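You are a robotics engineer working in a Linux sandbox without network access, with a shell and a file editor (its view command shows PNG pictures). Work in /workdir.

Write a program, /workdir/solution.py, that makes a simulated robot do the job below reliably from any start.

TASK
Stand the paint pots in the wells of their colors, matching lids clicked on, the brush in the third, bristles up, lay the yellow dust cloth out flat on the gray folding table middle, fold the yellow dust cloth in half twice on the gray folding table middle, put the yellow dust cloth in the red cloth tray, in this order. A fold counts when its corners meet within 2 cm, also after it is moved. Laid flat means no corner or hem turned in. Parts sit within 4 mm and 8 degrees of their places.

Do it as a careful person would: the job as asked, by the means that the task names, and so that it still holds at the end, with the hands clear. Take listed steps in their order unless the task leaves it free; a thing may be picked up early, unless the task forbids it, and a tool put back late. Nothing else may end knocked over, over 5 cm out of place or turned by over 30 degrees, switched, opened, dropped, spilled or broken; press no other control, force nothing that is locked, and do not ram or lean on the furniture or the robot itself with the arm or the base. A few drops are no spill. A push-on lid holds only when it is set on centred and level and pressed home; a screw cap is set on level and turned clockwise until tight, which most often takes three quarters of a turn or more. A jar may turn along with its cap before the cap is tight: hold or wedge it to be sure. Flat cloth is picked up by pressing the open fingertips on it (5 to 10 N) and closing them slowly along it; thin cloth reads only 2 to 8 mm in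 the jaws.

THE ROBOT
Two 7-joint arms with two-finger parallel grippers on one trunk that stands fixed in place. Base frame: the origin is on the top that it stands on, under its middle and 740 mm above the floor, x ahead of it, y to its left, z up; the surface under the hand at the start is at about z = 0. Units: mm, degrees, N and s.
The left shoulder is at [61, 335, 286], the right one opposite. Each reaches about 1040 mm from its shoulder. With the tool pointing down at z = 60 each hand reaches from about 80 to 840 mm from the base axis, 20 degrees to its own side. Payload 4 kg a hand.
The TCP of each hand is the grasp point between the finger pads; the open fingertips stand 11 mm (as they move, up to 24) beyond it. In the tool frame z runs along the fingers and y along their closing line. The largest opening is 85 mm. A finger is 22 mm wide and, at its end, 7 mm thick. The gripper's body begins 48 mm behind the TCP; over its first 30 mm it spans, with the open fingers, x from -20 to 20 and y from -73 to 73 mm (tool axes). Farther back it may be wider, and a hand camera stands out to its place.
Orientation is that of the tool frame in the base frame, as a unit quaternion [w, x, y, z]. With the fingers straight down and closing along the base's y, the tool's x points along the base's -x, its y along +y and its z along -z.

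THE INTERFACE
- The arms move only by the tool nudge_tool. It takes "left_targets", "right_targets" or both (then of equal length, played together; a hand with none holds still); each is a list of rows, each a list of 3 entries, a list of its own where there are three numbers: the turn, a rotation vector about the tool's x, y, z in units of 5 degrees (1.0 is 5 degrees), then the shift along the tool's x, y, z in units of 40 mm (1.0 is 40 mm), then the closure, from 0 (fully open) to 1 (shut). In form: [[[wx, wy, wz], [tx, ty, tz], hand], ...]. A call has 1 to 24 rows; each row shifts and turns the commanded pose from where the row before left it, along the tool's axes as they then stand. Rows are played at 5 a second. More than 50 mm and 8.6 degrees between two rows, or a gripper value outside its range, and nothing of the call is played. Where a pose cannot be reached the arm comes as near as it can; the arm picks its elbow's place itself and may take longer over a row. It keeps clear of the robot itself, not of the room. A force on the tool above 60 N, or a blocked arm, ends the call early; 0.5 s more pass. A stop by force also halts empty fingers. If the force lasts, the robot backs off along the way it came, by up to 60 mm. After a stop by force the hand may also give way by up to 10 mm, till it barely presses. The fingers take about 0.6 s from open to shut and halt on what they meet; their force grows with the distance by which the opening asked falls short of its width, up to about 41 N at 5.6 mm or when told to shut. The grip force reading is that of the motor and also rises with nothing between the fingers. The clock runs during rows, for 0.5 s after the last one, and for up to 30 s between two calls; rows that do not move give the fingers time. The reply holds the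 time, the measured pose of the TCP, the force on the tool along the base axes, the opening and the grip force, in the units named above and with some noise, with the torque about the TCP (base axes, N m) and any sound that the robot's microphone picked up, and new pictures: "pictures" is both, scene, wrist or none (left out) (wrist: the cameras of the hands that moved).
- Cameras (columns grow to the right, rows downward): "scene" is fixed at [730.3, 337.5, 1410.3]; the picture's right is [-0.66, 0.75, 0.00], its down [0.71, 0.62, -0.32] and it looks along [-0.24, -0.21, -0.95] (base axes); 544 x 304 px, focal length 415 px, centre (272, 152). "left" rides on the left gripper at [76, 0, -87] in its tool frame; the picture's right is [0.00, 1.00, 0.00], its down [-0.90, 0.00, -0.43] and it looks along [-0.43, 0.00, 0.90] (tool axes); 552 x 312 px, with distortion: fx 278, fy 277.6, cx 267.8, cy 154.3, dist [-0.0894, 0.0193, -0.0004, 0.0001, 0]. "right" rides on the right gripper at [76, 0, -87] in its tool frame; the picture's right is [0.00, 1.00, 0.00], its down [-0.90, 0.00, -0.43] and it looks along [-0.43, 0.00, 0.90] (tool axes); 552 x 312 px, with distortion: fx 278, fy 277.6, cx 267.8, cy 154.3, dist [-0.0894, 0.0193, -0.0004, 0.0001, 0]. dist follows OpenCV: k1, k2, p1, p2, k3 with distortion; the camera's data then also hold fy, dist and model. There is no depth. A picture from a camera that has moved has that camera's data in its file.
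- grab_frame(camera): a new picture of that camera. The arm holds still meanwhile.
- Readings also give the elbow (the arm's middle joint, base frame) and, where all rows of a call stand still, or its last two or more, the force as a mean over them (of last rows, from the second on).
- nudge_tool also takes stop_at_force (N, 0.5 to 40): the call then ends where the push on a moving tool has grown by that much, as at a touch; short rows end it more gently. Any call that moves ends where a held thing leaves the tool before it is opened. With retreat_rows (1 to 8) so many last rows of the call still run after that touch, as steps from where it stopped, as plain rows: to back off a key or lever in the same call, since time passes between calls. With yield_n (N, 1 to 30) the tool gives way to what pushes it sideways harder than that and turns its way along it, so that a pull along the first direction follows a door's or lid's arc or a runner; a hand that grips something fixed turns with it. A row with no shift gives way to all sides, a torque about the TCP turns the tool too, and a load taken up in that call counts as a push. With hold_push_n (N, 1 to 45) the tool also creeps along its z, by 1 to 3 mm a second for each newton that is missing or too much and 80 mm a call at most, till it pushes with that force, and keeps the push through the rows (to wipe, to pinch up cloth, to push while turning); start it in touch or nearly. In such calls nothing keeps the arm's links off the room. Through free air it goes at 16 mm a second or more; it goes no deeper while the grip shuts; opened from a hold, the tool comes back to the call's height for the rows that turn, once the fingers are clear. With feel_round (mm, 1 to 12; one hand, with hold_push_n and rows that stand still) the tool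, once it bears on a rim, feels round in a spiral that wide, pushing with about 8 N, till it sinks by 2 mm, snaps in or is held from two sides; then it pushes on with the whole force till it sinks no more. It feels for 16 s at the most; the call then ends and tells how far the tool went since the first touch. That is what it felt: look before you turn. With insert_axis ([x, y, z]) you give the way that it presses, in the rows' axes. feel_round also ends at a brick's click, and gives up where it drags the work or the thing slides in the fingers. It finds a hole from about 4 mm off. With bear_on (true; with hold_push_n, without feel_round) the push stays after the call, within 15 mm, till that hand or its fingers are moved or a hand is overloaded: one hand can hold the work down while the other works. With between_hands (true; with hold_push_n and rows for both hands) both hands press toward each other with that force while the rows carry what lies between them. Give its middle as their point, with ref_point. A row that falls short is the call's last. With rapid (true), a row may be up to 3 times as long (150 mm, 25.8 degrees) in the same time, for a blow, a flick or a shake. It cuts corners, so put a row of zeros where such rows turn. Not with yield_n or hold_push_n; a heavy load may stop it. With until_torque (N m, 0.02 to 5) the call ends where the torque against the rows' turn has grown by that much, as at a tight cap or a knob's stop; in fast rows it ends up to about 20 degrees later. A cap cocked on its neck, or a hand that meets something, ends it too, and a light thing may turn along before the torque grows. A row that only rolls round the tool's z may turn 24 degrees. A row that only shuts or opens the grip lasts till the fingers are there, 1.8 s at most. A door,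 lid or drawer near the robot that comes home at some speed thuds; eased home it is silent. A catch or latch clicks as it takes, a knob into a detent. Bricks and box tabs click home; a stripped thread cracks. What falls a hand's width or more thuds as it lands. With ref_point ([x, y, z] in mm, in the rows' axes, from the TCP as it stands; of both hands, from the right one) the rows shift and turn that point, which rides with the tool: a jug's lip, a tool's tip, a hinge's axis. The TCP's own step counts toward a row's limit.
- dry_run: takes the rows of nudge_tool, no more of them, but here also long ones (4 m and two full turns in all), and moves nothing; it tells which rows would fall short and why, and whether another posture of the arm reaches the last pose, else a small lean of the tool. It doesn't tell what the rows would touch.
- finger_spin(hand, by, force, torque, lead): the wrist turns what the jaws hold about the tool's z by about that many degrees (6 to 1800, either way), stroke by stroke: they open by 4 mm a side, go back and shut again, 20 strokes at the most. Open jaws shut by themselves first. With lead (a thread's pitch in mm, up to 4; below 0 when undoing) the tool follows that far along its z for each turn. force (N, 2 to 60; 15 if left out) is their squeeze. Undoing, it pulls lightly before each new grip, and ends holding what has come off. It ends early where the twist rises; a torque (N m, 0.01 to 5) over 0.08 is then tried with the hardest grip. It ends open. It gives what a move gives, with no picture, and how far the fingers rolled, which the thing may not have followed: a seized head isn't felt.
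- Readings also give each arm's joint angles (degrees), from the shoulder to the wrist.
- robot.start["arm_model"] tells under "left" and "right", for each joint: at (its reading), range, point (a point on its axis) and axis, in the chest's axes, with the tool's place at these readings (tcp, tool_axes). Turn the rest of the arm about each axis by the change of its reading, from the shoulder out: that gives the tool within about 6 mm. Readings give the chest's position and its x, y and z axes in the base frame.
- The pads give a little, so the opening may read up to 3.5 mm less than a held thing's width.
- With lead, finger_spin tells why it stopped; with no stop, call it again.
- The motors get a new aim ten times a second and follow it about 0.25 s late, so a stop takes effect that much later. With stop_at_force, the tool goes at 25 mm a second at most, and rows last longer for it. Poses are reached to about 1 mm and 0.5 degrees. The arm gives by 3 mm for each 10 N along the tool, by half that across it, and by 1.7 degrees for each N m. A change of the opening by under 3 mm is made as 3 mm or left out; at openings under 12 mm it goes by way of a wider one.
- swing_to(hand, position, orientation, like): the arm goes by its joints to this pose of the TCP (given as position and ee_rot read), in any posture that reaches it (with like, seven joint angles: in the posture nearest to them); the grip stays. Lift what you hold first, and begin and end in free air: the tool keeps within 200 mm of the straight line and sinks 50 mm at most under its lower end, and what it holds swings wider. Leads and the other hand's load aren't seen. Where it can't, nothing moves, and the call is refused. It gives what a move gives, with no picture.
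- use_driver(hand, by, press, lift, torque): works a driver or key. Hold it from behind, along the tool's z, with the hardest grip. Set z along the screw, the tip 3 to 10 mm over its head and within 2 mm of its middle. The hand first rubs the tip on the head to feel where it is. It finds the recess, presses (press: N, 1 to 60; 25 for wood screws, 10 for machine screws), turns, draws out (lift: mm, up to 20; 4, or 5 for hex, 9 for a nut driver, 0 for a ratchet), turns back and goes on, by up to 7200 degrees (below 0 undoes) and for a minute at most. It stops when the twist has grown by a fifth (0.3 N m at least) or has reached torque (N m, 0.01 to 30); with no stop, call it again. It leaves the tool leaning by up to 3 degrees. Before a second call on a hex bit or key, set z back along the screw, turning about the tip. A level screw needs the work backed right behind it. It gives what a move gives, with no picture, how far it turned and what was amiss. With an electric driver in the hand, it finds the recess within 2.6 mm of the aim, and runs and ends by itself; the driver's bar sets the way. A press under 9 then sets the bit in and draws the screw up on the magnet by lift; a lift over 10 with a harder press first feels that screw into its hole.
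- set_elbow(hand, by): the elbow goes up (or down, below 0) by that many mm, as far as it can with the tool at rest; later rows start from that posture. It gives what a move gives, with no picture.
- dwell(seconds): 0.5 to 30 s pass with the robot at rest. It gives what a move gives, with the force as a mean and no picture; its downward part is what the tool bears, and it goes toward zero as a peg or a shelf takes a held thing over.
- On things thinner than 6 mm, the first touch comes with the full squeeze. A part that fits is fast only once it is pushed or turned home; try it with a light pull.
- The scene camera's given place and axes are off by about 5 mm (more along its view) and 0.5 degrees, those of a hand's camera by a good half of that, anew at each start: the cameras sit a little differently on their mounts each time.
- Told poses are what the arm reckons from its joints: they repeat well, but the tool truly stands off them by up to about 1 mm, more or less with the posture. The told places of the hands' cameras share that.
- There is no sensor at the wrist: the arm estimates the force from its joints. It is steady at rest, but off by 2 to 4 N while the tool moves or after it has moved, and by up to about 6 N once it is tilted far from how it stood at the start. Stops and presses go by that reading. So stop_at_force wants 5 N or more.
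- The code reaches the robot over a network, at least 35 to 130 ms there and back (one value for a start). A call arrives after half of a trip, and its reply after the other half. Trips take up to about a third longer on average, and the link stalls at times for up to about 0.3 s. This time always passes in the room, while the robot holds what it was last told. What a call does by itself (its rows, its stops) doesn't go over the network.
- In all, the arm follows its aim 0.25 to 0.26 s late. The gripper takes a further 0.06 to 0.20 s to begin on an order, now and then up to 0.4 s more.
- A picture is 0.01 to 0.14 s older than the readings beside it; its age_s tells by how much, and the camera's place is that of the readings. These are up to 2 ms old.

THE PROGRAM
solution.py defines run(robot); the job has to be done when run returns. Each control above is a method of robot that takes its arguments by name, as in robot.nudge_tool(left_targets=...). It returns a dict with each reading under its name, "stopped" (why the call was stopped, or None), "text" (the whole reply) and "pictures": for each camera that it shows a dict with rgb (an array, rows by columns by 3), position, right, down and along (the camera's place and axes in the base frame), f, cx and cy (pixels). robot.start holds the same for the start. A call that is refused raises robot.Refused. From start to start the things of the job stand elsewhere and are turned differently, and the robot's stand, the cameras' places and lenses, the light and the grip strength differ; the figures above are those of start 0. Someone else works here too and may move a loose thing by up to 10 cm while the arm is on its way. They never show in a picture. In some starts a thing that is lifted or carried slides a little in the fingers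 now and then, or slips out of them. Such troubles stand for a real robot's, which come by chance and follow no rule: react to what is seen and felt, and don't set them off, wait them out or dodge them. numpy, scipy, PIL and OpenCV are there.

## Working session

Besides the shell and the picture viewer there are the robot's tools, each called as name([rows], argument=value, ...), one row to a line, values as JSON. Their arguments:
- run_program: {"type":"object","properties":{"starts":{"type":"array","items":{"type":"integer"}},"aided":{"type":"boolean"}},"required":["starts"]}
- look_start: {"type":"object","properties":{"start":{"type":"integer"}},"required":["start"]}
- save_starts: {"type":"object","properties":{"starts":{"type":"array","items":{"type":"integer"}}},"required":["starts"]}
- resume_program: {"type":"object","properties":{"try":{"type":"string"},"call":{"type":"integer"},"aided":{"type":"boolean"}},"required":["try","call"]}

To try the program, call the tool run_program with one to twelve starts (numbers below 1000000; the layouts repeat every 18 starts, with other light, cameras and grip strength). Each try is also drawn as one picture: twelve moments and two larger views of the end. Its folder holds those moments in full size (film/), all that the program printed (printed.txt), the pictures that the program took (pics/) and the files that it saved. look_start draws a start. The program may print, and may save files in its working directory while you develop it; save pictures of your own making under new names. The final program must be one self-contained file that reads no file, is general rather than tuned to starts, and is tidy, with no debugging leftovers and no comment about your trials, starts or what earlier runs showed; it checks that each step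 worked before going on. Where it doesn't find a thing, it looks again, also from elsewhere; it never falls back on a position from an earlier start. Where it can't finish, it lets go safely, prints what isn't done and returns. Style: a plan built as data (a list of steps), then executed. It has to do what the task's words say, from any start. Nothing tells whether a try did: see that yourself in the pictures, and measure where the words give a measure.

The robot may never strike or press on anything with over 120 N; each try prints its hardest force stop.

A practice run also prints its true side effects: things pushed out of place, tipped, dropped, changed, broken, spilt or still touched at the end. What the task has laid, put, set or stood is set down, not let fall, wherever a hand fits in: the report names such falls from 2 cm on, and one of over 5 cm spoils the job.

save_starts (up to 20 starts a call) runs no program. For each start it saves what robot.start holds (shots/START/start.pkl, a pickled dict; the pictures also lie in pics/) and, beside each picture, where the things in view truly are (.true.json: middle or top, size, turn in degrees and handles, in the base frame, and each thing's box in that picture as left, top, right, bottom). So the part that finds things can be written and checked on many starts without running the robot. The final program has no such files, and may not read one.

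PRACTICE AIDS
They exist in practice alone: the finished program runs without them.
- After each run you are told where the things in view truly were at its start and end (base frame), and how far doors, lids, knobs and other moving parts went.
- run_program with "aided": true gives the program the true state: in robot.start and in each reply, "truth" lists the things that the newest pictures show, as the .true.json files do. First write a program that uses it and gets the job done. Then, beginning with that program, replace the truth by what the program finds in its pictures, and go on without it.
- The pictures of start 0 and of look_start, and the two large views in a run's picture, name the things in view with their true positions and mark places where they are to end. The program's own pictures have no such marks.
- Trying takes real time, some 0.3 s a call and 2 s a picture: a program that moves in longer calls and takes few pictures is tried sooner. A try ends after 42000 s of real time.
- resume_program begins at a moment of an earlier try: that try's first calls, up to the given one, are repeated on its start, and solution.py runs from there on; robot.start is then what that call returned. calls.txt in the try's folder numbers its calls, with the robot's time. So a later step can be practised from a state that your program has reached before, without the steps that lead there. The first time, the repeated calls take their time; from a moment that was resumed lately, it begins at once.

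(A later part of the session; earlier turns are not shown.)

run_program(starts=[12,28,48,46,84,64,120,138,156,174,192,210], aided=true)

```text
start 12: the program ran to its end; ended at 284 s after 180 calls; force stops 0; side effects: none; picture: runs/013_start12/film.png
truly, at the start (base frame, mm): cream paint pot middle [630.0, 234.0, 25.0], turned -31.0 degrees; green paint pot middle [548.0, 400.0, 25.0], turned 113.0 degrees; stubby touch-up brush middle [502.0, 121.0, 46.0], turned -142.0 degrees; cream pot lid middle [675.0, 363.0, 7.0], turned 12.0 degrees; green pot lid middle [458.0, 334.0, 7.0], turned 153.0 degrees; yellow dust cloth middle [278.0, 47.0, 18.0], its own corners [[327.0, 94.0, 1.0], [197.0, 115.0, 1.0], [180.0, -45.0, 2.0], [403.0, -5.0, 1.0]], 34% lying open; gray folding table middle top [250.0, 100.0, 0.0], turned -180.0 degrees; red cloth tray inside top [587.0, -51.0, 4.0], turned -162.0 degrees; red cloth tray middle [587.0, -51.0, 15.0], turned -162.0 degrees; pot holder middle [650.0, 134.0, 11.0], turned -180.0 degrees
truly, at the end (base frame, mm): cream paint pot middle [711.0, 125.0, 30.0], turned -37.0 degrees; green paint pot middle [645.0, 126.0, 30.0], turned 104.0 degrees; stubby touch-up brush middle [585.0, 126.0, 51.0], turned -146.0 degrees; cream pot lid middle [711.0, 125.0, 54.0], turned 8.0 degrees; green pot lid middle [645.0, 126.0, 54.0], turned 146.0 degrees; yellow dust cloth middle [573.0, -49.0, 9.0], its own corners [[491.0, -11.0, 20.0], [491.0, -20.0, 5.0], [487.0, 3.0, 5.0], [490.0, -10.0, 18.0]], 28% lying open; gray folding table middle top [250.0, 100.0, 0.0], turned -180.0 degrees; red cloth tray inside top [587.0, -51.0, 4.0], turned -162.0 degrees; red cloth tray middle [587.0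, -51.0, 15.0], turned -162.0 degrees; pot holder middle [650.0, 134.0, 11.0], turned 180.0 degrees
truly, parts that move: glue gun trigger slides from 0 (shut) to 12 (open) mm: -0 at the start, -0 to -0 on the way, -0 at the end

start 28: the program ran to its end; ended at 292 s after 184 calls; force stops 0; side effects: none; picture: runs/013_start28/film.png
truly, at the start (base frame, mm): cream paint pot middle [742.0, 256.0, 25.0], turned 121.0 degrees; green paint pot middle [640.0, 369.0, 25.0], turned 179.0 degrees; stubby touch-up brush middle [531.0, 38.0, 46.0], turned 158.0 degrees; cream pot lid middle [381.0, 368.0, 7.0], turned -70.0 degrees; green pot lid middle [498.0, 163.0, 7.0], turned -157.0 degrees; yellow dust cloth middle [259.0, 56.0, 22.0], its own corners [[262.0, 132.0, 1.0], [138.0, 107.0, 14.0], [199.0, -33.0, 1.0], [410.0, 22.0, 1.0]], 32% lying open; red cloth tray inside top [580.0, -134.0, 4.0], turned -176.0 degrees; red cloth tray middle [580.0, -134.0, 15.0], turned -176.0 degrees; pot holder middle [650.0, 134.0, 11.0], turned 180.0 degrees
truly, at the end (base frame, mm): cream paint pot middle [712.0, 127.0, 30.0], turned 126.0 degrees; green paint pot middle [646.0, 126.0, 30.0], turned 177.0 degrees; stubby touch-up brush middle [585.0, 126.0, 51.0], turned 160.0 degrees; cream pot lid middle [712.0, 127.0, 54.0], turned -78.0 degrees; green pot lid middle [646.0, 126.0, 54.0], turned -146.0 degrees; yellow dust cloth middle [568.0, -132.0, 15.0], its own corners [[492.0, -65.0, 23.0], [497.0, -193.0, 5.0], [494.0, -53.0, 5.0], [495.0, -69.0, 11.0]], 26% lying open; gray folding table middle top [250.0, 100.0, 0.0], turned 180.0 degrees; red cloth tray inside top [580.0, -134.0, 4.0], turned -176.0 degrees; red cloth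 tray middle [580.0, -134.0, 15.0], turned -176.0 degrees; pot holder middle [651.0, 134.0, 11.0], turned -180.0 degrees
truly, parts that move: glue gun trigger slides from 0 (shut) to 12 (open) mm: -0 at the start, -0 to -0 on the way, -0 at the end

start 48: the program ran to its end; ended at 282 s after 176 calls; force stops 0; side effects: none; picture: runs/013_start48/film.png
truly, at the start (base frame, mm): cream paint pot middle [631.0, 234.0, 25.0], turned -31.0 degrees; green paint pot middle [548.0, 400.0, 25.0], turned 113.0 degrees; stubby touch-up brush middle [502.0, 121.0, 46.0], turned -142.0 degrees; cream pot lid middle [675.0, 363.0, 7.0], turned 12.0 degrees; green pot lid middle [458.0, 334.0, 7.0], turned 153.0 degrees; yellow dust cloth middle [278.0, 47.0, 18.0], its own corners [[327.0, 94.0, 1.0], [197.0, 115.0, 1.0], [180.0, -45.0, 2.0], [403.0, -5.0, 1.0]], 34% lying open; red cloth tray inside top [587.0, -51.0, 4.0], turned -162.0 degrees; red cloth tray middle [587.0, -51.0, 15.0], turned -162.0 degrees; pot holder middle [650.0, 134.0, 11.0], turned 180.0 degrees
truly, at the end (base frame, mm): cream paint pot middle [713.0, 126.0, 30.0], turned -36.0 degrees; green paint pot middle [646.0, 127.0, 30.0], turned 102.0 degrees; stubby touch-up brush middle [585.0, 126.0, 51.0], turned -147.0 degrees; cream pot lid middle [713.0, 126.0, 54.0], turned 8.0 degrees; green pot lid middle [646.0, 127.0, 54.0], turned 146.0 degrees; yellow dust cloth middle [605.0, -35.0, 10.0], its own corners [[649.0, 47.0, 5.0], [657.0, 36.0, 27.0], [649.0, 36.0, 13.0], [633.0, 49.0, 6.0]], 27% lying open; gray folding table middle top [250.0, 100.0, 0.0], turned 180.0 degrees; red cloth tray inside top [587.0, -51.0, 4.0], turned -162.0 degrees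; red cloth tray middle [587.0, -51.0, 15.0], turned -162.0 degrees; pot holder middle [651.0, 134.0, 11.0], turned 180.0 degrees

start 46: the program ran to its end; ended at 298 s after 183 calls; force stops 0; side effects: none; picture: runs/013_start46/film.png
truly, at the start (base frame, mm): cream paint pot middle [742.0, 256.0, 25.0], turned 121.0 degrees; green paint pot middle [640.0, 369.0, 25.0], turned 179.0 degrees; stubby touch-up brush middle [531.0, 38.0, 46.0], turned 158.0 degrees; cream pot lid middle [381.0, 368.0, 7.0], turned -70.0 degrees; green pot lid middle [498.0, 163.0, 7.0], turned -157.0 degrees; yellow dust cloth middle [259.0, 56.0, 22.0], its own corners [[262.0, 132.0, 1.0], [138.0, 107.0, 14.0], [199.0, -33.0, 1.0], [410.0, 22.0, 1.0]], 32% lying open; red cloth tray inside top [580.0, -134.0, 4.0], turned -176.0 degrees; red cloth tray middle [580.0, -134.0, 15.0], turned -176.0 degrees; pot holder middle [650.0, 134.0, 11.0], turned 180.0 degrees
truly, at the end (base frame, mm): cream paint pot middle [712.0, 127.0, 30.0], turned 128.0 degrees; green paint pot middle [589.0, 298.0, 25.0], turned 174.0 degrees; stubby touch-up brush middle [585.0, 127.0, 51.0], turned 160.0 degrees; cream pot lid middle [712.0, 127.0, 54.0], turned -78.0 degrees; green pot lid middle [647.0, 125.0, 29.0], turned -149.0 degrees; yellow dust cloth middle [570.0, -114.0, 14.0], its own corners [[531.0, -44.0, 49.0], [537.0, -197.0, 5.0], [528.0, -60.0, 5.0], [532.0, -70.0, 29.0]], 27% lying open; gray folding table middle top [250.0, 100.0, 0.0], turned 180.0 degrees; red cloth tray inside top [579.0, -132.0, 4.0], turned -177.0 degrees; red cloth tray middle [579.0, -132.0, 15.0], turned -177.0 degrees; pot holder middle [650.0, 134.0, 11.0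], turned 180.0 degrees; shop rag middle [523.0, -552.0, 143.0], its own corners [[420.0, -485.0, 143.0], [426.0, -623.0, 143.0], [623.0, -615.0, 143.0], [617.0, -478.0, 145.0]], 100% lying open

start 84: the program ran to its end; ended at 326 s after 187 calls; force stops 0; side effects: none; picture: runs/013_start84/film.png
truly, at the start (base frame, mm): cream paint pot middle [631.0, 234.0, 25.0], turned -31.0 degrees; green paint pot middle [548.0, 400.0, 25.0], turned 113.0 degrees; stubby touch-up brush middle [502.0, 121.0, 46.0], turned -142.0 degrees; cream pot lid middle [675.0, 363.0, 7.0], turned 12.0 degrees; green pot lid middle [458.0, 334.0, 7.0], turned 153.0 degrees; yellow dust cloth middle [278.0, 47.0, 18.0], its own corners [[327.0, 94.0, 1.0], [197.0, 115.0, 1.0], [180.0, -45.0, 2.0], [403.0, -5.0, 1.0]], 34% lying open; gray folding table middle top [250.0, 100.0, 0.0], turned 180.0 degrees; red cloth tray inside top [587.0, -51.0, 4.0], turned -162.0 degrees; red cloth tray middle [587.0, -51.0, 15.0], turned -162.0 degrees; pot holder middle [650.0, 134.0, 11.0], turned 180.0 degrees
truly, at the end (base frame, mm): cream paint pot middle [698.0, 127.0, 30.0], turned -22.0 degrees; green paint pot middle [633.0, 124.0, 30.0], turned 105.0 degrees; stubby touch-up brush middle [592.0, 125.0, 55.0], turned -143.0 degrees; cream pot lid middle [698.0, 127.0, 54.0], turned 9.0 degrees; green pot lid middle [633.0, 124.0, 54.0], turned 148.0 degrees; yellow dust cloth middle [594.0, -42.0, 12.0], its own corners [[638.0, 20.0, 34.0], [628.0, 20.0, 5.0], [638.0, 31.0, 5.0], [625.0, 20.0, 33.0]], 28% lying open; gray folding table middle top [250.0, 100.0, 0.0], turned 180.0 degrees; red cloth tray inside top [587.0, -51.0, 4.0], turned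 -162.0 degrees; red cloth tray middle [587.0, -51.0, 15.0], turned -162.0 degrees; pot holder middle [637.0, 133.0, 11.0], turned -179.0 degrees
truly, parts that move: glue gun trigger slides from 0 (shut) to 12 (open) mm: -0 at the start, -0 to -0 on the way, -0 at the end

start 64: the program ran to its end; ended at 294 s after 185 calls; force stops 0; side effects: none; picture: runs/013_start64/film.png
truly, at the start (base frame, mm): cream paint pot middle [742.0, 256.0, 25.0], turned 121.0 degrees; green paint pot middle [640.0, 369.0, 25.0], turned 179.0 degrees; stubby touch-up brush middle [531.0, 38.0, 46.0], turned 158.0 degrees; cream pot lid middle [381.0, 368.0, 7.0], turned -70.0 degrees; green pot lid middle [498.0, 163.0, 7.0], turned -157.0 degrees; yellow dust cloth middle [259.0, 56.0, 22.0], its own corners [[262.0, 132.0, 1.0], [138.0, 107.0, 14.0], [199.0, -33.0, 1.0], [410.0, 22.0, 1.0]], 32% lying open; gray folding table middle top [250.0, 100.0, 0.0], turned 180.0 degrees; red cloth tray inside top [580.0, -134.0, 4.0], turned -176.0 degrees; red cloth tray middle [580.0, -134.0, 15.0], turned -176.0 degrees; pot holder middle [650.0, 134.0, 11.0], turned 180.0 degrees
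truly, at the end (base frame, mm): cream paint pot middle [711.0, 125.0, 30.0], turned 127.0 degrees; green paint pot middle [646.0, 124.0, 30.0], turned 177.0 degrees; stubby touch-up brush middle [585.0, 126.0, 51.0], turned 159.0 degrees; cream pot lid middle [711.0, 125.0, 54.0], turned -78.0 degrees; green pot lid middle [646.0, 124.0, 54.0], turned -146.0 degrees; yellow dust cloth middle [580.0, -110.0, 11.0], its own corners [[523.0, -56.0, 5.0], [532.0, -38.0, 31.0], [556.0, -42.0, 22.0], [511.0, -52.0, 10.0]], 26% lying open; gray folding table middle top [250.0, 100.0, 0.0], turned 180.0 degrees; red cloth tray inside top [578.0, -130.0, 4.0], turned -177.0 degrees; red cloth tray middle [578.0, -130.0, 15.0], turned -177.0 degrees; pot holder middle [651.0, 133.0, 11.0], turned -180.0 degrees; shop rag middle [523.0, -552.0, 143.0], its own corners [[420.0, -485.0, 143.0], [426.0, -623.0, 143.0], [623.0, -615.0, 143.0], [617.0, -478.0, 145.0]], 100% lying open

start 120: the program ran to its end; ended at 332 s after 179 calls; force stops 0; side effects: none; picture: runs/013_start120/film.png
truly, at the start (base frame, mm): cream paint pot middle [631.0, 234.0, 25.0], turned -31.0 degrees; green paint pot middle [548.0, 400.0, 25.0], turned 113.0 degrees; stubby touch-up brush middle [502.0, 121.0, 46.0], turned -142.0 degrees; cream pot lid middle [675.0, 363.0, 7.0], turned 12.0 degrees; green pot lid middle [458.0, 334.0, 7.0], turned 153.0 degrees; yellow dust cloth middle [278.0, 47.0, 18.0], its own corners [[327.0, 94.0, 1.0], [197.0, 115.0, 1.0], [180.0, -45.0, 2.0], [403.0, -5.0, 1.0]], 34% lying open; red cloth tray inside top [587.0, -51.0, 4.0], turned -162.0 degrees; red cloth tray middle [587.0, -51.0, 15.0], turned -162.0 degrees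; pot holder middle [650.0, 134.0, 11.0], turned 180.0 degrees
truly, at the end (base frame, mm): cream paint pot middle [735.0, 115.0, 30.0], turned -36.0 degrees; green paint pot middle [666.0, 120.0, 30.0], turned 108.0 degrees; stubby touch-up brush middle [519.0, 135.0, 11.0], turned -95.0 degrees; cream pot lid middle [711.0, 125.0, 46.0], turned 27.0 degrees; green pot lid middle [667.0, 120.0, 55.0], turned 156.0 degrees; yellow dust cloth middle [575.0, -48.0, 10.0], its own corners [[492.0, -11.0, 23.0], [509.0, -8.0, 6.0], [489.0, -1.0, 5.0], [489.0, -12.0, 22.0]], 27% lying open; gray folding table middle top [250.0, 100.0, 0.0], turned 180.0 degrees; red cloth tray inside top [587.0, -51.0, 4.0], turned -162.0 degrees; red cloth tray middle [587.0, -51.0, 15.0], turned -162.0 degrees; pot holder middle [674.0, 129.0, 11.0], turned 174.0 degrees
truly, parts that move: glue gun trigger slides from 0 (shut) to 12 (open) mm: -0 at the start, -0 to -0 on the way, -0 at the end

start 138: the program ran to its end; ended at 316 s after 175 calls; force stops 0; side effects: none; picture: runs/013_start138/film.png
truly, at the start (base frame, mm): cream paint pot middle [631.0, 234.0, 25.0], turned -31.0 degrees; green paint pot middle [548.0, 400.0, 25.0], turned 113.0 degrees; stubby touch-up brush middle [502.0, 121.0, 46.0], turned -142.0 degrees; cream pot lid middle [675.0, 363.0, 7.0], turned 12.0 degrees; green pot lid middle [458.0, 334.0, 7.0], turned 153.0 degrees; yellow dust cloth middle [278.0, 47.0, 18.0], its own corners [[327.0, 94.0, 1.0], [197.0, 115.0, 1.0], [180.0, -45.0, 2.0], [403.0, -5.0, 1.0]], 34% lying open; gray folding table middle top [250.0, 100.0, 0.0], turned 180.0 degrees; red cloth tray inside top [587.0, -51.0, 4.0], turned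 -162.0 degrees; red cloth tray middle [587.0, -51.0, 15.0], turned -162.0 degrees; pot holder middle [650.0, 134.0, 11.0], turned 180.0 degrees
truly, at the end (base frame, mm): cream paint pot middle [709.0, 142.0, 30.0], turned -35.0 degrees; green paint pot middle [644.0, 138.0, 30.0], turned 106.0 degrees; stubby touch-up brush middle [585.0, 135.0, 51.0], turned -150.0 degrees; cream pot lid middle [691.0, 261.0, 7.0], turned 14.0 degrees; green pot lid middle [644.0, 138.0, 54.0], turned 150.0 degrees; yellow dust cloth middle [437.0, 523.0, 1.0], its own corners [[387.0, 569.0, -61.0], [331.0, 568.0, -40.0], [467.0, 551.0, -73.0], [418.0, 490.0, 3.0]], 24% lying open; gray folding table middle top [250.0, 100.0, 0.0], turned 180.0 degrees; red cloth tray inside top [587.0, -51.0, 4.0], turned -162.0 degrees; red cloth tray middle [587.0, -51.0, 15.0], turned -162.0 degrees; pot holder middle [648.0, 147.0, 11.0], turned -176.0 degrees
truly, parts that move: glue gun trigger slides from 0 (shut) to 12 (open) mm: -0 at the start, -0 to -0 on the way, -0 at the end

start 156: the program ran to its end; ended at 288 s after 175 calls; force stops 0; side effects: none; picture: runs/013_start156/film.png
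truly, at the start (base frame, mm): cream paint pot middle [631.0, 234.0, 25.0], turned -31.0 degrees; green paint pot middle [548.0, 400.0, 25.0], turned 113.0 degrees; stubby touch-up brush middle [502.0, 121.0, 46.0], turned -142.0 degrees; cream pot lid middle [675.0, 363.0, 7.0], turned 12.0 degrees; green pot lid middle [458.0, 334.0, 7.0], turned 153.0 degrees; yellow dust cloth middle [278.0, 47.0, 18.0], its own corners [[327.0, 94.0, 1.0], [197.0, 115.0, 1.0], [180.0, -45.0, 2.0], [403.0, -5.0, 1.0]], 34% lying open; red cloth tray inside top [587.0, -51.0, 4.0], turned -162.0 degrees; red cloth tray middle [587.0, -51.0, 15.0], turned -162.0 degrees; pot holder middle [650.0, 134.0, 11.0], turned 180.0 degrees
truly, at the end (base frame, mm): cream paint pot middle [710.0, 125.0, 30.0], turned -28.0 degrees; green paint pot middle [644.0, 123.0, 30.0], turned 103.0 degrees; stubby touch-up brush middle [585.0, 126.0, 51.0], turned -147.0 degrees; cream pot lid middle [710.0, 125.0, 54.0], turned 8.0 degrees; green pot lid middle [644.0, 123.0, 54.0], turned 147.0 degrees; yellow dust cloth middle [572.0, -46.0, 9.0], its own corners [[482.0, -17.0, 5.0], [489.0, -5.0, 14.0], [485.0, -8.0, 13.0], [472.0, -33.0, 5.0]], 27% lying open; gray folding table middle top [250.0, 100.0, 0.0], turned 180.0 degrees; red cloth tray inside top [582.0, -48.0, 4.0], turned -161.0 degrees; red cloth tray middle [582.0, -48.0, 15.0], turned -161.0 degrees; pot holder middle [649.0, 132.0, 11.0], turned 180.0 degrees
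truly, parts that move: glue gun trigger slides from 0 (shut) to 12 (open) mm: -0 at the start, -0 to -0 on the way, -0 at the end

start 174: the program crashed; ended at 117 s after 67 calls; force stops 0; side effects: none; picture: runs/013_start174/film.png
truly, at the start (base frame, mm): cream paint pot middle [630.0, 234.0, 25.0], turned -31.0 degrees; green paint pot middle [548.0, 400.0, 25.0], turned 113.0 degrees; stubby touch-up brush middle [502.0, 121.0, 46.0], turned -142.0 degrees; cream pot lid middle [675.0, 363.0, 7.0], turned 12.0 degrees; green pot lid middle [458.0, 334.0, 7.0], turned 153.0 degrees; yellow dust cloth middle [278.0, 47.0, 18.0], its own corners [[327.0, 94.0, 1.0], [197.0, 115.0, 1.0], [180.0, -45.0, 2.0], [403.0, -5.0, 1.0]], 34% lying open; gray folding table middle top [250.0, 100.0, 0.0], turned -180.0 degrees; red cloth tray inside top [587.0, -51.0, 4.0], turned -162.0 degrees; red cloth tray middle [587.0, -51.0, 15.0], turned -162.0 degrees; pot holder middle [650.0, 134.0, 11.0], turned -180.0 degrees
truly, at the end (base frame, mm): cream paint pot middle [709.0, 166.0, 22.0], turned 10.0 degrees; green paint pot middle [646.0, 120.0, 25.0], turned 101.0 degrees; stubby touch-up brush middle [502.0, 121.0, 46.0], turned -142.0 degrees; cream pot lid middle [675.0, 363.0, 7.0], turned 12.0 degrees; green pot lid middle [646.0, 120.0, 50.0], turned 157.0 degrees; yellow dust cloth middle [278.0, 47.0, 18.0], its own corners [[327.0, 94.0, 1.0], [197.0, 115.0, 1.0], [180.0, -45.0, 2.0], [403.0, -5.0, 1.0]], 34% lying open; red cloth tray inside top [596.0, -93.0, 4.0], turned -171.0 degrees; pot holder middle [685.0, 63.0, 11.0], turned -170.0 degrees; red cloth tray middle [596.0, -93.0, 15.0], turned -171.0 degrees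; hot glue gun middle [334.0, -674.0, 162.0], turned 90.0 degrees
Traceback (most recent call last):
  File "solution.py", line 987, in run
    rigid(b, T, mid, tray)
    ~~~~~^^^^^^^^^^^^^^^^^
  File "solution.py", line 954, in rigid
    pick, place, lean = P.holds(p, goal, rim, 0, others); log('HOLD', pick, place, lean)
                        ~~~~~~~^^^^^^^^^^^^^^^^^^^^^^^^^
  File "solution.py", line 608, in holds
    raise Trouble(f"no way to hold the {part.name}")
<run_path>.Trouble: no way to hold the cream pot lid

start 192: the program ran to its end; ended at 286 s after 175 calls; force stops 0; side effects: none; picture: runs/013_start192/film.png
truly, at the start (base frame, mm): cream paint pot middle [631.0, 234.0, 25.0], turned -31.0 degrees; green paint pot middle [548.0, 400.0, 25.0], turned 113.0 degrees; stubby touch-up brush middle [502.0, 121.0, 46.0], turned -142.0 degrees; cream pot lid middle [675.0, 363.0, 7.0], turned 12.0 degrees; green pot lid middle [458.0, 334.0, 7.0], turned 153.0 degrees; yellow dust cloth middle [278.0, 47.0, 18.0], its own corners [[327.0, 94.0, 1.0], [197.0, 115.0, 1.0], [180.0, -45.0, 2.0], [403.0, -5.0, 1.0]], 34% lying open; red cloth tray inside top [587.0, -51.0, 4.0], turned -162.0 degrees; red cloth tray middle [587.0, -51.0, 15.0], turned -162.0 degrees; pot holder middle [650.0, 134.0, 11.0], turned 180.0 degrees
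truly, at the end (base frame, mm): cream paint pot middle [712.0, 125.0, 30.0], turned -35.0 degrees; green paint pot middle [646.0, 125.0, 30.0], turned 104.0 degrees; stubby touch-up brush middle [586.0, 126.0, 51.0], turned -146.0 degrees; cream pot lid middle [712.0, 125.0, 54.0], turned 8.0 degrees; green pot lid middle [646.0, 125.0, 54.0], turned 146.0 degrees; yellow dust cloth middle [576.0, -52.0, 10.0], its own corners [[492.0, -10.0, 22.0], [515.0, -7.0, 6.0], [492.0, 0.0, 5.0], [492.0, -9.0, 20.0]], 27% lying open; gray folding table middle top [250.0, 100.0, 0.0], turned 180.0 degrees; red cloth tray inside top [587.0, -51.0, 4.0], turned -162.0 degrees; red cloth tray middle [587.0, -51.0, 15.0], turned -162.0 degrees; pot holder middle [651.0, 134.0, 11.0], turned 180.0 degrees
truly, parts that move: glue gun trigger slides from 0 (shut) to 12 (open) mm: -0 at the start, -0 to -0 on the way, -0 at the end

start 210: the program ran to its end; ended at 284 s after 175 calls; force stops 0; side effects: none; picture: runs/013_start210/film.png
truly, at the start (base frame, mm): cream paint pot middle [630.0, 234.0, 25.0], turned -31.0 degrees; green paint pot middle [548.0, 400.0, 25.0], turned 113.0 degrees; stubby touch-up brush middle [502.0, 121.0, 46.0], turned -142.0 degrees; cream pot lid middle [675.0, 363.0, 7.0], turned 12.0 degrees; green pot lid middle [458.0, 334.0, 7.0], turned 153.0 degrees; yellow dust cloth middle [278.0, 47.0, 18.0], its own corners [[327.0, 94.0, 1.0], [197.0, 115.0, 1.0], [180.0, -45.0, 2.0], [403.0, -5.0, 1.0]], 34% lying open; gray folding table middle top [250.0, 100.0, 0.0], turned -180.0 degrees; red cloth tray inside top [587.0, -51.0, 4.0], turned -162.0 degrees; red cloth tray middle [587.0, -51.0, 15.0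], turned -162.0 degrees; pot holder middle [650.0, 134.0, 11.0], turned -180.0 degrees
truly, at the end (base frame, mm): cream paint pot middle [712.0, 124.0, 30.0], turned -37.0 degrees; green paint pot middle [645.0, 125.0, 30.0], turned 104.0 degrees; stubby touch-up brush middle [585.0, 125.0, 51.0], turned -147.0 degrees; cream pot lid middle [712.0, 124.0, 54.0], turned 8.0 degrees; green pot lid middle [645.0, 125.0, 54.0], turned 146.0 degrees; yellow dust cloth middle [612.0, -27.0, 16.0], its own corners [[586.0, 14.0, 5.0], [634.0, 45.0, 5.0], [613.0, -80.0, 7.0], [617.0, 47.0, 5.0]], 23% lying open; gray folding table middle top [250.0, 100.0, 0.0], turned -180.0 degrees; red cloth tray inside top [587.0, -51.0, 4.0], turned -162.0 degrees; red cloth tray middle [587.0, -51.0, 15.0], turned -162.0 degrees; pot holder middle [650.0, 134.0, 11.0], turned 180.0 degrees
```

```bash
cd /workdir; for s in 12 28 48 46 84 64 120 138 156 174 192 210; do echo == $s; grep -E "VARIANT|RES |GRIP|NO PLAN|FIX|EDGE" runs/013_start$s/log.txt | cut -c1-170; done
```

```text
== 12
VARIANT d 44 z 14 end 1 style 0 depth 24 th 65 25
GRIP drape1 [1.9, 1.9]
GRIP fold1 [2.4, 2.7]
RES fold1 [ 2. -4.] [ 2. -5.]
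GRIP fold2 [5.7, 6.5]
FIX -6.031148211949199 1.2608119546076189 [ -1. -22.]
RES fold2 spread 34 along [ -9.   0.  21. -12.] side [ 1.  3. -4. -0.] z [9. 1. 1. 7.]
RES edge spread 26 along [ 2. -1. -0. -1.] side [  2.   6. -11.   3.] z [-12. -23. -34. -13.]
EDGE over 32.5 bearing 119.30347416309073
GRIP tray 4.9
GRIP tray 4.9
RES tray spread 23 along [-2. -5.  7. -0.] side [  1.   9. -11.   0.] z [20.  5.  5. 18.]
== 28
VARIANT d 52 z 14 end 1 style 0 depth 32 th 65 25
GRIP drape1 [2.0, 2.0]
GRIP fold1 [2.5, 2.5]
RES fold1 [ 5. -1.] [ 2. -4.]
GRIP fold2 [11.2, 3.1]
GRIP fold2 [5.9, 3.9]
FIX -8.177852546878592 10.388558175066109 [  0. -15.]
RES fold2 spread 41 along [-10.   7.  22. -19.] side [-1.  4.  1. -4.] z [9. 1. 1. 5.]
RES edge spread 36 along [ 6. -4.  1. -4.] side [-3.  8. -7.  2.] z [ -7. -36. -42. -12.]
EDGE over 32.5 bearing 119.96674187061171
GRIP tray 5.3
GRIP tray 5.3
RES tray spread 140 along [ 19. -59.  25.  15.] side [-23.  79. -34. -22.] z [23.  5.  5. 11.]
== 48
VARIANT d 44 z 24 end -1 style 0 depth 32 th 65 38
GRIP drape1 [2.0, 2.4]
GRIP fold1 [2.4, 2.4]
RES fold1 [ 4. -4.] [ 1. -4.]
GRIP fold2 [6.0, 8.4]
FIX -9.999999999999991 1.9965661942012491 [-16.  17.]
RES fold2 spread 23 along [-4. -6. -4. 14.] side [-8. -2.  2.  8.] z [1. 8. 5. 1.]
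RES edge spread 28 along [-9.  5.  4.  0.] side [-1. -9. -6. 15.] z [-43. -20. -22. -27.]
EDGE over 26.0 bearing 122.77140926667434
GRIP tray 6.4
GRIP tray 5.2
RES tray spread 34 along [ 5.  0. -4. -2.] side [  1. -12.  -5.  16.] z [ 5. 27. 13.  6.]
== 46
VARIANT d 52 z 24 end 1 style 0 depth 24 th 80 38
GRIP drape1 [1.9, 1.9]
GRIP fold1 [2.4, 1.9]
RES fold1 [-11. -20.] [  2. -19.]
GRIP fold2 [10.8, 3.6]
GRIP fold2 [3.1, 2.4]
FIX 21.024066109835427 -0.7352177994129456 [ 18. -44.]
RES fold2 spread 74 along [-12.  -6.  41. -23.] side [  0.   6.  12. -18.] z [ 5.  1.  1. 22.]
RES edge spread 76 along [15. -6. -5. -5.] side [-7. 17. -9. -1.] z [-12. -35. -68.   8.]
EDGE over 20.0 bearing 119.83110512878666
GRIP tray 4.1
GRIP tray 4.1
RES tray spread 159 along [ 36. -79.  27.  17.] side [-33.  68. -20. -16.] z [49.  5.  5. 29.]
== 84
VARIANT d 44 z 14 end 1 style 0 depth 24 th 80 25
GRIP drape1 [2.0, 2.4]
GRIP fold1 [2.4, 2.0]
RES fold1 [ -3. -12.] [  2. -12.]
GRIP fold2 [4.1, 2.4]
GRIP fold2 [3.2, 2.0]
FIX 8.457739182386895 -5.311969071617219 [-11. -38.]
RES fold2 spread 57 along [-15.  -3.  34. -16.] side [ -7.  18.   7. -18.] z [5. 1. 1. 5.]
RES edge spread 59 along [ 1.  9. -5. -5.] side [ -7.  15. -13.   4.] z [ -1. -32. -54.   3.]
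EDGE over 27.0 bearing 118.5983668464924
GRIP tray 4.8
GRIP tray 4.8
RES tray spread 33 along [ 1. -5. 10. -6.] side [-6.  2. -0.  5.] z [34.  5.  5. 33.]
== 64
VARIANT d 52 z 14 end -1 style 0 depth 32 th 80 25
GRIP drape1 [2.0, 2.0]
GRIP fold1 [2.3, 2.3]
RES fold1 [ 5. -3.] [-1. -5.]
GRIP fold2 [4.0, 4.0]
GRIP fold2 [7.5, 4.0]
FIX -8.36416459503798 13.798673228460267 [-15.   6.]
RES fold2 spread 34 along [  7.  -7. -16.  17.] side [-11.   0.  10.   1.] z [ 1. 13.  4.  1.]
RES edge spread 36 along [ -2.  10. -11.   4.] side [  5.  -3. -15.  14.] z [-45. -18. -16. -31.]
EDGE over 19.0 bearing 124.07719528013075
GRIP tray 4.4
GRIP tray 4.4
RES tray spread 48 along [ -1.   6. -14.  10.] side [ 12.  -7. -22.  18.] z [ 5. 31. 22. 10.]
== 120
VARIANT d 44 z 24 end 1 style 1 depth 32 th 65 25
GRIP drape1 [2.0, 2.4]
GRIP fold1 [2.4, 2.4]
RES fold1 [ 4. -4.] [ 2. -4.]
GRIP fold2 [5.3, 8.4]
FIX -4.452849949964339 0.857369099690621 [ -2. -19.]
RES fold2 spread 24 along [-6. -2. 15. -8.] side [ 3.  2. -4. -1.] z [8. 1. 1. 6.]
RES edge spread 27 along [ 2. -1. -2.  1.] side [  2.   6. -11.   3.] z [-10. -26. -33. -11.]
EDGE over 32.5 bearing 119.1504392442537
GRIP tray 4.4
GRIP tray 4.4
RES tray spread 26 along [  1. -13.   8.   4.] side [ 4. -5. -4.  6.] z [23.  6.  5. 22.]
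== 138
VARIANT d 52 z 24 end 1 style 1 depth 24 th 65 25
GRIP drape1 [2.0, 2.4]
GRIP fold1 [3.2, 2.4]
RES fold1 [ 3. -4.] [ 1. -4.]
GRIP fold2 [12.8, 6.0]
FIX 1.3730681305448706 51.817937854892755 [-101.  -36.]
RES fold2 spread 141 along [ 41.   7.  27. -75.] side [ 20.  68. -41. -47.] z [1. 1. 1. 3.]
RES edge spread 141 along [ 27.  56. -27. -56.] side [ -1.  49. -60.  12.] z [-62. -40. -72.   3.]
EDGE over 9.5 bearing 123.80640397425282
GRIP tray 0.0
GRIP tray 0.0
RES tray spread 141 along [ 22.  74. -59. -36.] side [-18.   3. -30.  45.] z [-61. -40. -73.   3.]
== 156
VARIANT d 44 z 14 end -1 style 1 depth 24 th 65 38
GRIP drape1 [2.4, 2.1]
GRIP fold1 [2.4, 2.4]
RES fold1 [ 2. -4.] [ 2. -3.]
GRIP fold2 [7.7, 7.3]
FIX -9.999999999999991 -0.508757700332212 [-17.  17.]
RES fold2 spread 33 along [  2. -10. -11.  19.] side [-7. -2. -2. 10.] z [ 1. 14.  8.  4.]
RES edge spread 34 along [-2. -0. -0.  2.] side [  1. -10. -10.  20.] z [-27.   3.  -2. -12.]
EDGE over 28.5 bearing 121.06078570182935
GRIP tray 4.5
GRIP tray 4.5
RES tray spread 34 along [-0. -3.  0.  3.] side [  1. -13.  -8.  20.] z [ 5. 14. 13.  5.]
== 174
VARIANT d 52 z 14 end 1 style 1 depth 32 th 80 38
== 192
VARIANT d 44 z 24 end 1 style 1 depth 32 th 80 25
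GRIP drape1 [2.0, 2.4]
GRIP fold1 [2.4, 2.4]
RES fold1 [ 6. -3.] [ 1. -3.]
GRIP fold2 [4.8, 6.0]
FIX -4.582259472515597 -0.12654951454882976 [ -3. -19.]
RES fold2 spread 20 along [-4. -4. 14. -5.] side [ 3.  2. -4. -1.] z [7. 1. 1. 5.]
RES edge spread 24 along [ 3. -1. -3.  1.] side [ 3.  5. -9.  1.] z [-18. -29. -38. -19.]
EDGE over 33.5 bearing 120.34928224171878
GRIP tray 5.2
GRIP tray 5.2
RES tray spread 28 along [  4. -16.   8.   4.] side [ 5. -6. -4.  4.] z [22.  6.  5. 20.]
== 210
VARIANT d 52 z 24 end -1 style 1 depth 24 th 80 25
GRIP drape1 [1.9, 2.4]
GRIP fold1 [2.4, 2.4]
RES fold1 [ 6. -3.] [ 2. -4.]
GRIP fold2 [13.2, 4.8]
FIX -11.000000000000009 41.0 [-91.  39.]
RES fold2 spread 159 along [  8.  33. -91.  51.] side [-64. -23.  61.  25.] z [1. 1. 4. 1.]
RES edge spread 146 along [ 15.  35. -83.  33.] side [-19.  20. -44.  43.] z [-84. -37.   6. -16.]
EDGE over 11.0 bearing 122.20153368968009
GRIP tray 4.3
GRIP tray 4.3
RES tray spread 127 along [ -8.  44. -73.  37.] side [ 26.   3. -47.  18.] z [5. 5. 7. 5.]
```

```bash
cd /workdir; for s in 12 28 48 46 84 64 120 138 156 174 192 210; do echo == $s; grep -E "PART|FOOT" runs/013_start$s/log.txt | tr '\n' ';' | sed 's/PART/\n/g; s/FOOT//g' | cut -c1-170; echo; done
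```

```text
== 12

 green paint pot; green paint pot 5.3;
 cream paint pot; cream paint pot 4.9;
 green pot lid; green pot lid 48.7; push 20 38.6 False; push 32 19.2 False; push 45 19.0 False;
 cream pot lid; cream pot lid 46.9; push 20 39.0 False; push 32 19.5 False; push 45 19.3 False;
 stubby touch-up brush; stubby touch-up brush 5.1;

== 28

 green paint pot; green paint pot 4.9;
 cream paint pot; cream paint pot 5.5;
 green pot lid; green pot lid 48.6; push 20 47.0 False; push 32 38.8 False; push 45 19.3 False;
 cream pot lid; cream pot lid 47.6; push 20 46.1 False; push 32 38.4 False; push 45 19.4 False;
 stubby touch-up brush; stubby touch-up brush 5.0;

== 48

 green paint pot; green paint pot 5.1;
 cream paint pot; cream paint pot 5.5;
 green pot lid; green pot lid 48.2; push 20 45.8 False; push 32 24.5 False; push 45 19.6 False;
 cream pot lid; cream pot lid 48.9; push 20 47.3 False; push 32 23.6 False; push 45 20.2 False;
 stubby touch-up brush; stubby touch-up brush 5.9;

== 46

 green paint pot; green paint pot 1.0;
 cream paint pot; cream paint pot 5.4;
 green pot lid; green pot lid 41.1; push 20 20.1 False; push 32 19.8 False; push 45 19.8 False;
 cream pot lid; cream pot lid 47.7; push 20 47.0 False; push 32 22.4 False; push 45 19.9 False;
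 stubby touch-up brush; stubby touch-up brush 4.8;

== 84

 green paint pot; green paint pot 4.8;
 cream paint pot; cream paint pot 5.3;
 green pot lid; green pot lid 48.0; push 20 39.8 False; push 32 19.7 False; push 45 19.6 False;
 cream pot lid; cream pot lid 53.1; felt 47.8; push 20 45.7 False; push 32 20.1 False; push 45 19.8 False;
 stubby touch-up brush; stubby touch-up brush 20.2; felt 13.5;

== 64

 green paint pot; green paint pot 5.0;
 cream paint pot; cream paint pot 5.7;
 green pot lid; green pot lid 49.0; push 20 45.4 False; push 32 35.9 False; push 45 19.6 False;
 cream pot lid; cream pot lid 47.3; push 20 47.1 False; push 32 41.1 False; push 45 19.8 False;
 stubby touch-up brush; stubby touch-up brush 5.5;

== 120

 green paint pot; green paint pot 4.9;
 cream paint pot; cream paint pot 12.1; felt 11.5;
 green pot lid; green pot lid 55.3; felt 49.3; push 20 48.2 False; push 32 27.2 False; push 45 19.7 False;
 cream pot lid; cream pot lid 53.7; felt 46.5; push 20 41.2 False; push 32 20.2 False; push 45 20.3 False;
 stubby touch-up brush; stubby touch-up brush 22.7; felt 20.7;

== 138

 green paint pot; green paint pot 5.4;
 cream paint pot; cream paint pot 5.6;
 green pot lid; green pot lid 48.3; push 20 40.4 False; push 32 19.9 False; push 45 19.7 False;
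 cream pot lid; cream pot lid 53.8; felt 48.1; push 20 30.1 False; push 32 8.9 False; push 45 4.3 False;
 stubby touch-up brush; stubby touch-up brush 22.7; felt 20.4;

== 156

 green paint pot; green paint pot 4.7;
 cream paint pot; cream paint pot 5.7;
 green pot lid; green pot lid 47.5; push 20 46.9 False; push 32 42.1 False; push 45 28.0 False;
 cream pot lid; cream pot lid 54.1; felt 48.3; push 20 47.7 False; push 32 44.7 False; push 45 20.8 False;
 stubby touch-up brush; stubby touch-up brush 5.7;

== 174

 green paint pot; green paint pot 16.4; felt 15.5;
 cream paint pot; cream paint pot 22.4; felt 21.9;
 green pot lid; green pot lid 49.9; push 20 46.3 False; push 32 19.0 False; push 45 16.3 False;
 cream pot lid;

== 192

 green paint pot; green paint pot 4.4;
 cream paint pot; cream paint pot 8.7;
 green pot lid; green pot lid 48.3; push 20 41.3 False; push 32 19.6 False; push 45 19.5 False;
 cream pot lid; cream pot lid 52.4; push 20 46.5 False; push 32 19.8 False; push 45 19.6 False;
 stubby touch-up brush; stubby touch-up brush 5.4;

== 210

 green paint pot; green paint pot 5.2;
 cream paint pot; cream paint pot 5.4;
 green pot lid; green pot lid 48.6; push 20 38.8 False; push 32 19.8 False; push 45 19.6 False;
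 cream pot lid; cream pot lid 48.1; push 20 42.6 False; push 32 20.1 False; push 45 20.0 False;
 stubby touch-up brush; stubby touch-up brush 4.5;
```

```bash
cd /workdir; grep -h TEXT runs/013_start*/log.txt | sed 's/[0-9.]\+/N/g' | sort | uniq -c | sort -rn | cut -c1-330 | head -30; awk '/PART green pot lid/,/PART stubby/' runs/013_start12/log.txt | cut -c1-220
```

```text
     18      TEXT ['heard: snap']
      4      TEXT ['the left tool went since the first touch: [N, -N, -N]']
      3      TEXT ['the left tool went since the first touch: [-N, N, -N]']
      2      TEXT ['the left tool went since the first touch: [N, N, -N]']
      2      TEXT ['the left tool went since the first touch: [-N, -N, -N]']
PART green pot lid
HOLD -0.1871463529619761 -7.105427357601002e-15 0
[59.1] rows 1 real 5  
     l 711.1 127.1 148.3 0.3 -0.3 -0.2 58.1 | err -0.1 0.6 -0.9 0.0 | F 0.4 -0.3 -1.5 | q 13 63 -17 33 15 86 -22
[62.2] rows 8 real 9  
     l 458.9 334.3 125.6 -0.1 0.5 0.2 85.3 | err 0.9 0.3 -0.0 0.1 | F 0.1 0.7 -0.8 | q -17 28 -22 111 15 44 -14
[63.5] ELBOW from [-17.  28. -22. 111.  15.  44. -14.]
     l 459.0 334.2 125.4 -0.1 0.5 0.1 85.3 | err 1.0 0.2 -0.2 0.1 | F 0.1 0.7 -0.6 | q -8 26 -11 111 7 43 -6
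CLOTH hover green pot lid [[327, 94, 1], [197, 115, 1], [180, -45, 2], [403, -5, 1]] open 0.34 top 61.0
[64.6] rows 2 real 3  
     l 458.6 334.8 47.8 -0.2 0.2 0.2 77.2 | err 0.6 0.8 0.2 -0.0 | F 0.2 0.2 -0.2 | q -6 36 -8 115 10 30 -8
CLOTH near green pot lid [[327, 94, 1], [197, 115, 1], [180, -45, 2], [403, -5, 1]] open 0.34 top 61.0
[66.7] rows 3 real 5  
     l 459.0 334.7 23.3 -0.1 0.5 0.2 77.2 | err 1.0 0.7 0.2 0.1 | F -0.1 0.2 -0.7 | q -6 39 -7 116 10 26 -9
CLOTH around green pot lid [[327, 94, 1], [197, 115, 1], [180, -45, 2], [403, -5, 1]] open 0.34 top 61.0
[68.6] rows 4 real 6  
     l 458.7 335.0 23.3 -0.1 0.5 0.2 50.8 | err 0.7 1.0 0.2 0.1 | F 0.1 -0.1 -1.0 | q -6 39 -7 116 10 26 -9
CLOTH grip green pot lid [[327, 94, 1], [197, 115, 1], [180, -45, 2], [403, -5, 1]] open 0.34 top 61.0
[72.2] rows 14 real 15  
     l 644.6 125.8 89.2 -0.1 0.5 0.1 50.8 | err -0.4 -0.0 0.1 -0.1 | F -0.5 0.7 -2.1 | q 16 53 -6 63 6 63 -23
CLOTH held green pot lid [[327, 94, 1], [197, 115, 1], [180, -45, 2], [403, -5, 1]] open 0.34 top 61.0
TRUE {'name': 'green pot lid', 'centre': [644.0, 126.0, 73.0], 'size': [51.0, 51.0, 13.0], 'yaw': 152.0, 'tilt': 0, 'foot_top_z': [66.0, 79.0]}
[74.0] rows 5 real 7 {'stop_at_force': 6} stopped in row 5 (left hand): the force on the tool changed by as much as was asked; the commanded pose now li
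     l 644.4 126.0 71.8 -0.1 0.5 0.2 50.8 | err -0.6 0.2 7.7 -0.1 | F -0.6 1.4 -1.3 | q 17 54 -6 64 6 61 -23
FOOT green pot lid 48.7
[76.2] rows 8 real 11 {'hold_push_n': 20} 
     l 648.3 125.1 61.7 -0.1 1.1 -0.0 49.7 | err 3.9 -0.9 -10.1 -0.0 | F -1.2 1.0 15.0 | q 17 55 -6 65 6 59 -23
FOOT push 20 38.6 False
[78.4] rows 8 real 11 {'hold_push_n': 32} 
     l 650.0 125.2 42.3 0.0 1.0 0.0 50.0 | err 1.6 0.1 -14.9 0.1 | F -6.0 2.1 31.2 | q 17 57 -6 65 6 58 -23
     TEXT ['heard: snap']
FOOT push 32 19.2 False
[80.6] rows 8 real 13 {'hold_push_n': 45} 
     l 649.7 124.6 42.1 0.0 0.8 0.3 50.5 | err -0.5 -0.6 9.2 0.0 | F -10.4 3.5 44.8 | q 17 57 -6 64 6 58 -23
FOOT push 45 19.0 False
[81.6] rows 2 real 6  
     l 648.9 125.1 42.5 0.0 0.7 0.2 50.0 | err -0.8 0.5 0.4 -0.0 | F -4.6 1.7 27.1 | q 17 57 -5 64 6 58 -23
CLOTH set green pot lid [[327, 94, 1], [197, 115, 1], [180, -45, 2], [403, -5, 1]] open 0.34 top 61.0
[84.8] rows 6 real 11  
     l 645.4 126.3 83.0 0.1 0.5 0.1 65.1 | err -4.3 1.7 -19.1 0.1 | F 0.1 1.3 -1.8 | q 17 54 -6 64 5 63 -22
CLOTH left green pot lid [[327, 94, 1], [197, 115, 1], [180, -45, 2], [403, -5, 1]] open 0.34 top 61.0
TRUE {'name': 'green pot lid', 'centre': [645.0, 126.0, 54.0], 'size': [51.0, 51.0, 13.0], 'yaw': 146.0, 'tilt': 0, 'foot_top_z': [47.0, 60.0]}
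PART cream pot lid
HOLD 2.578896215862978 -3.552713678800501e-15 0
[86.0] rows 2 real 4  
     l 645.4 126.6 146.3 0.1 0.5 0.1 65.1 | err 0.0 0.3 -1.3 -0.0 | F 0.3 0.2 -1.8 | q 17 50 -6 59 5 71 -22
[88.0] rows 6 real 6  
     l 676.5 363.0 125.1 2.3 -0.1 -0.3 84.8 | err 1.5 0.0 -0.5 -0.3 | F -0.2 0.7 -0.1 | q -6 51 -5 61 4 68 -2
CLOTH hover cream pot lid [[327, 94, 1], [197, 115, 1], [180, -45, 2], [403, -5, 1]] open 0.34 top 61.0
[89.2] rows 2 real 3  
     l 676.5 363.2 46.9 2.3 -0.3 0.2 76.7 | err 1.5 0.2 -0.7 -0.3 | F 1.0 0.5 -1.2 | q -5 56 -5 65 5 59 -2
CLOTH near cream pot lid [[327, 94, 1], [197, 115, 1], [180, -45, 2], [403, -5, 1]] open 0.34 top 61.0
[90.6] rows 3 real 4  
     l 675.0 362.2 22.8 2.3 0.1 -0.2 76.7 | err 0.0 -0.8 -0.3 -0.3 | F 0.8 0.3 -1.0 | q -5 58 -5 66 4 56 -2
CLOTH around cream pot lid [[327, 94, 1], [197, 115, 1], [180, -45, 2], [403, -5, 1]] open 0.34 top 61.0
[92.5] rows 4 real 8  
     l 674.4 362.6 23.0 2.5 0.2 -0.2 50.5 | err -0.6 -0.4 -0.1 -0.1 | F 0.2 0.6 -0.8 | q -5 58 -5 67 4 55 -2
CLOTH grip cream pot lid [[327, 94, 1], [197, 115, 1], [180, -45, 2], [403, -5, 1]] open 0.34 top 61.0
[95.7] rows 12 real 12  
     l 710.5 125.4 89.6 0.2 0.2 -0.1 50.5 | err -0.5 -0.4 0.5 0.2 | F 0.7 0.4 -0.4 | q 16 63 -3 41 3 76 -19
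CLOTH held cream pot lid [[327, 94, 1], [197, 115, 1], [180, -45, 2], [403, -5, 1]] open 0.34 top 61.0
TRUE {'name': 'cream pot lid', 'centre': [711.0, 126.0, 73.0], 'size': [51.0, 51.0, 13.0], 'yaw': 10.0, 'tilt': 0, 'foot_top_z': [67.0, 80.0]}
[97.6] rows 5 real 7 {'stop_at_force': 6} stopped in row 5 (left hand): the force on the tool changed by as much as was asked; the commanded pose now li
     l 711.0 125.7 70.0 0.2 0.1 -0.1 50.5 | err 0.0 -0.1 5.9 0.2 | F 0.4 -0.2 -1.8 | q 16 64 -3 42 3 74 -19
     TEXT ['heard: snap']
FOOT cream pot lid 46.9
[99.8] rows 8 real 10 {'hold_push_n': 20} 
     l 713.9 124.9 62.1 0.3 0.9 -0.3 50.0 | err 2.9 -0.8 -7.9 0.1 | F -2.1 1.1 15.7 | q 16 65 -3 43 3 72 -19
FOOT push 20 39.0 False
[102.0] rows 8 real 9 {'hold_push_n': 32} 
     l 715.1 124.6 42.6 0.3 0.8 -0.1 49.7 | err 1.1 -0.3 -14.8 -0.0 | F -9.0 4.3 32.5 | q 16 66 -3 43 3 70 -19
FOOT push 32 19.5 False
[104.2] rows 8 real 12 {'hold_push_n': 45} 
     l 715.2 124.5 42.4 0.3 0.6 0.0 50.0 | err -0.0 -0.1 9.6 -0.0 | F -14.7 6.1 44.8 | q 16 67 -3 42 3 71 -19
FOOT push 45 19.3 False
[105.2] rows 2 real 6  
     l 713.8 124.9 42.4 0.3 0.5 -0.1 49.7 | err -1.4 0.4 0.0 0.0 | F -8.5 3.2 28.7 | q 16 66 -3 43 3 70 -19
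CLOTH set cream pot lid [[327, 94, 1], [197, 115, 1], [180, -45, 2], [403, -5, 1]] open 0.34 top 61.0
[108.2] rows 6 real 11  
     l 710.8 125.6 78.9 0.3 0.1 -0.3 64.8 | err -4.4 1.1 -23.5 0.0 | F -0.1 0.6 -1.2 | q 16 64 -3 41 2 74 -18
CLOTH left cream pot lid [[327, 94, 1], [197, 115, 1], [180, -45, 2], [403, -5, 1]] open 0.34 top 61.0
TRUE {'name': 'cream pot lid', 'centre': [711.0, 125.0, 54.0], 'size': [51.0, 51.0, 13.0], 'yaw': 8.0, 'tilt': 0, 'foot_top_z': [47.0, 60.0]}
PART stubby touch-up brush
```

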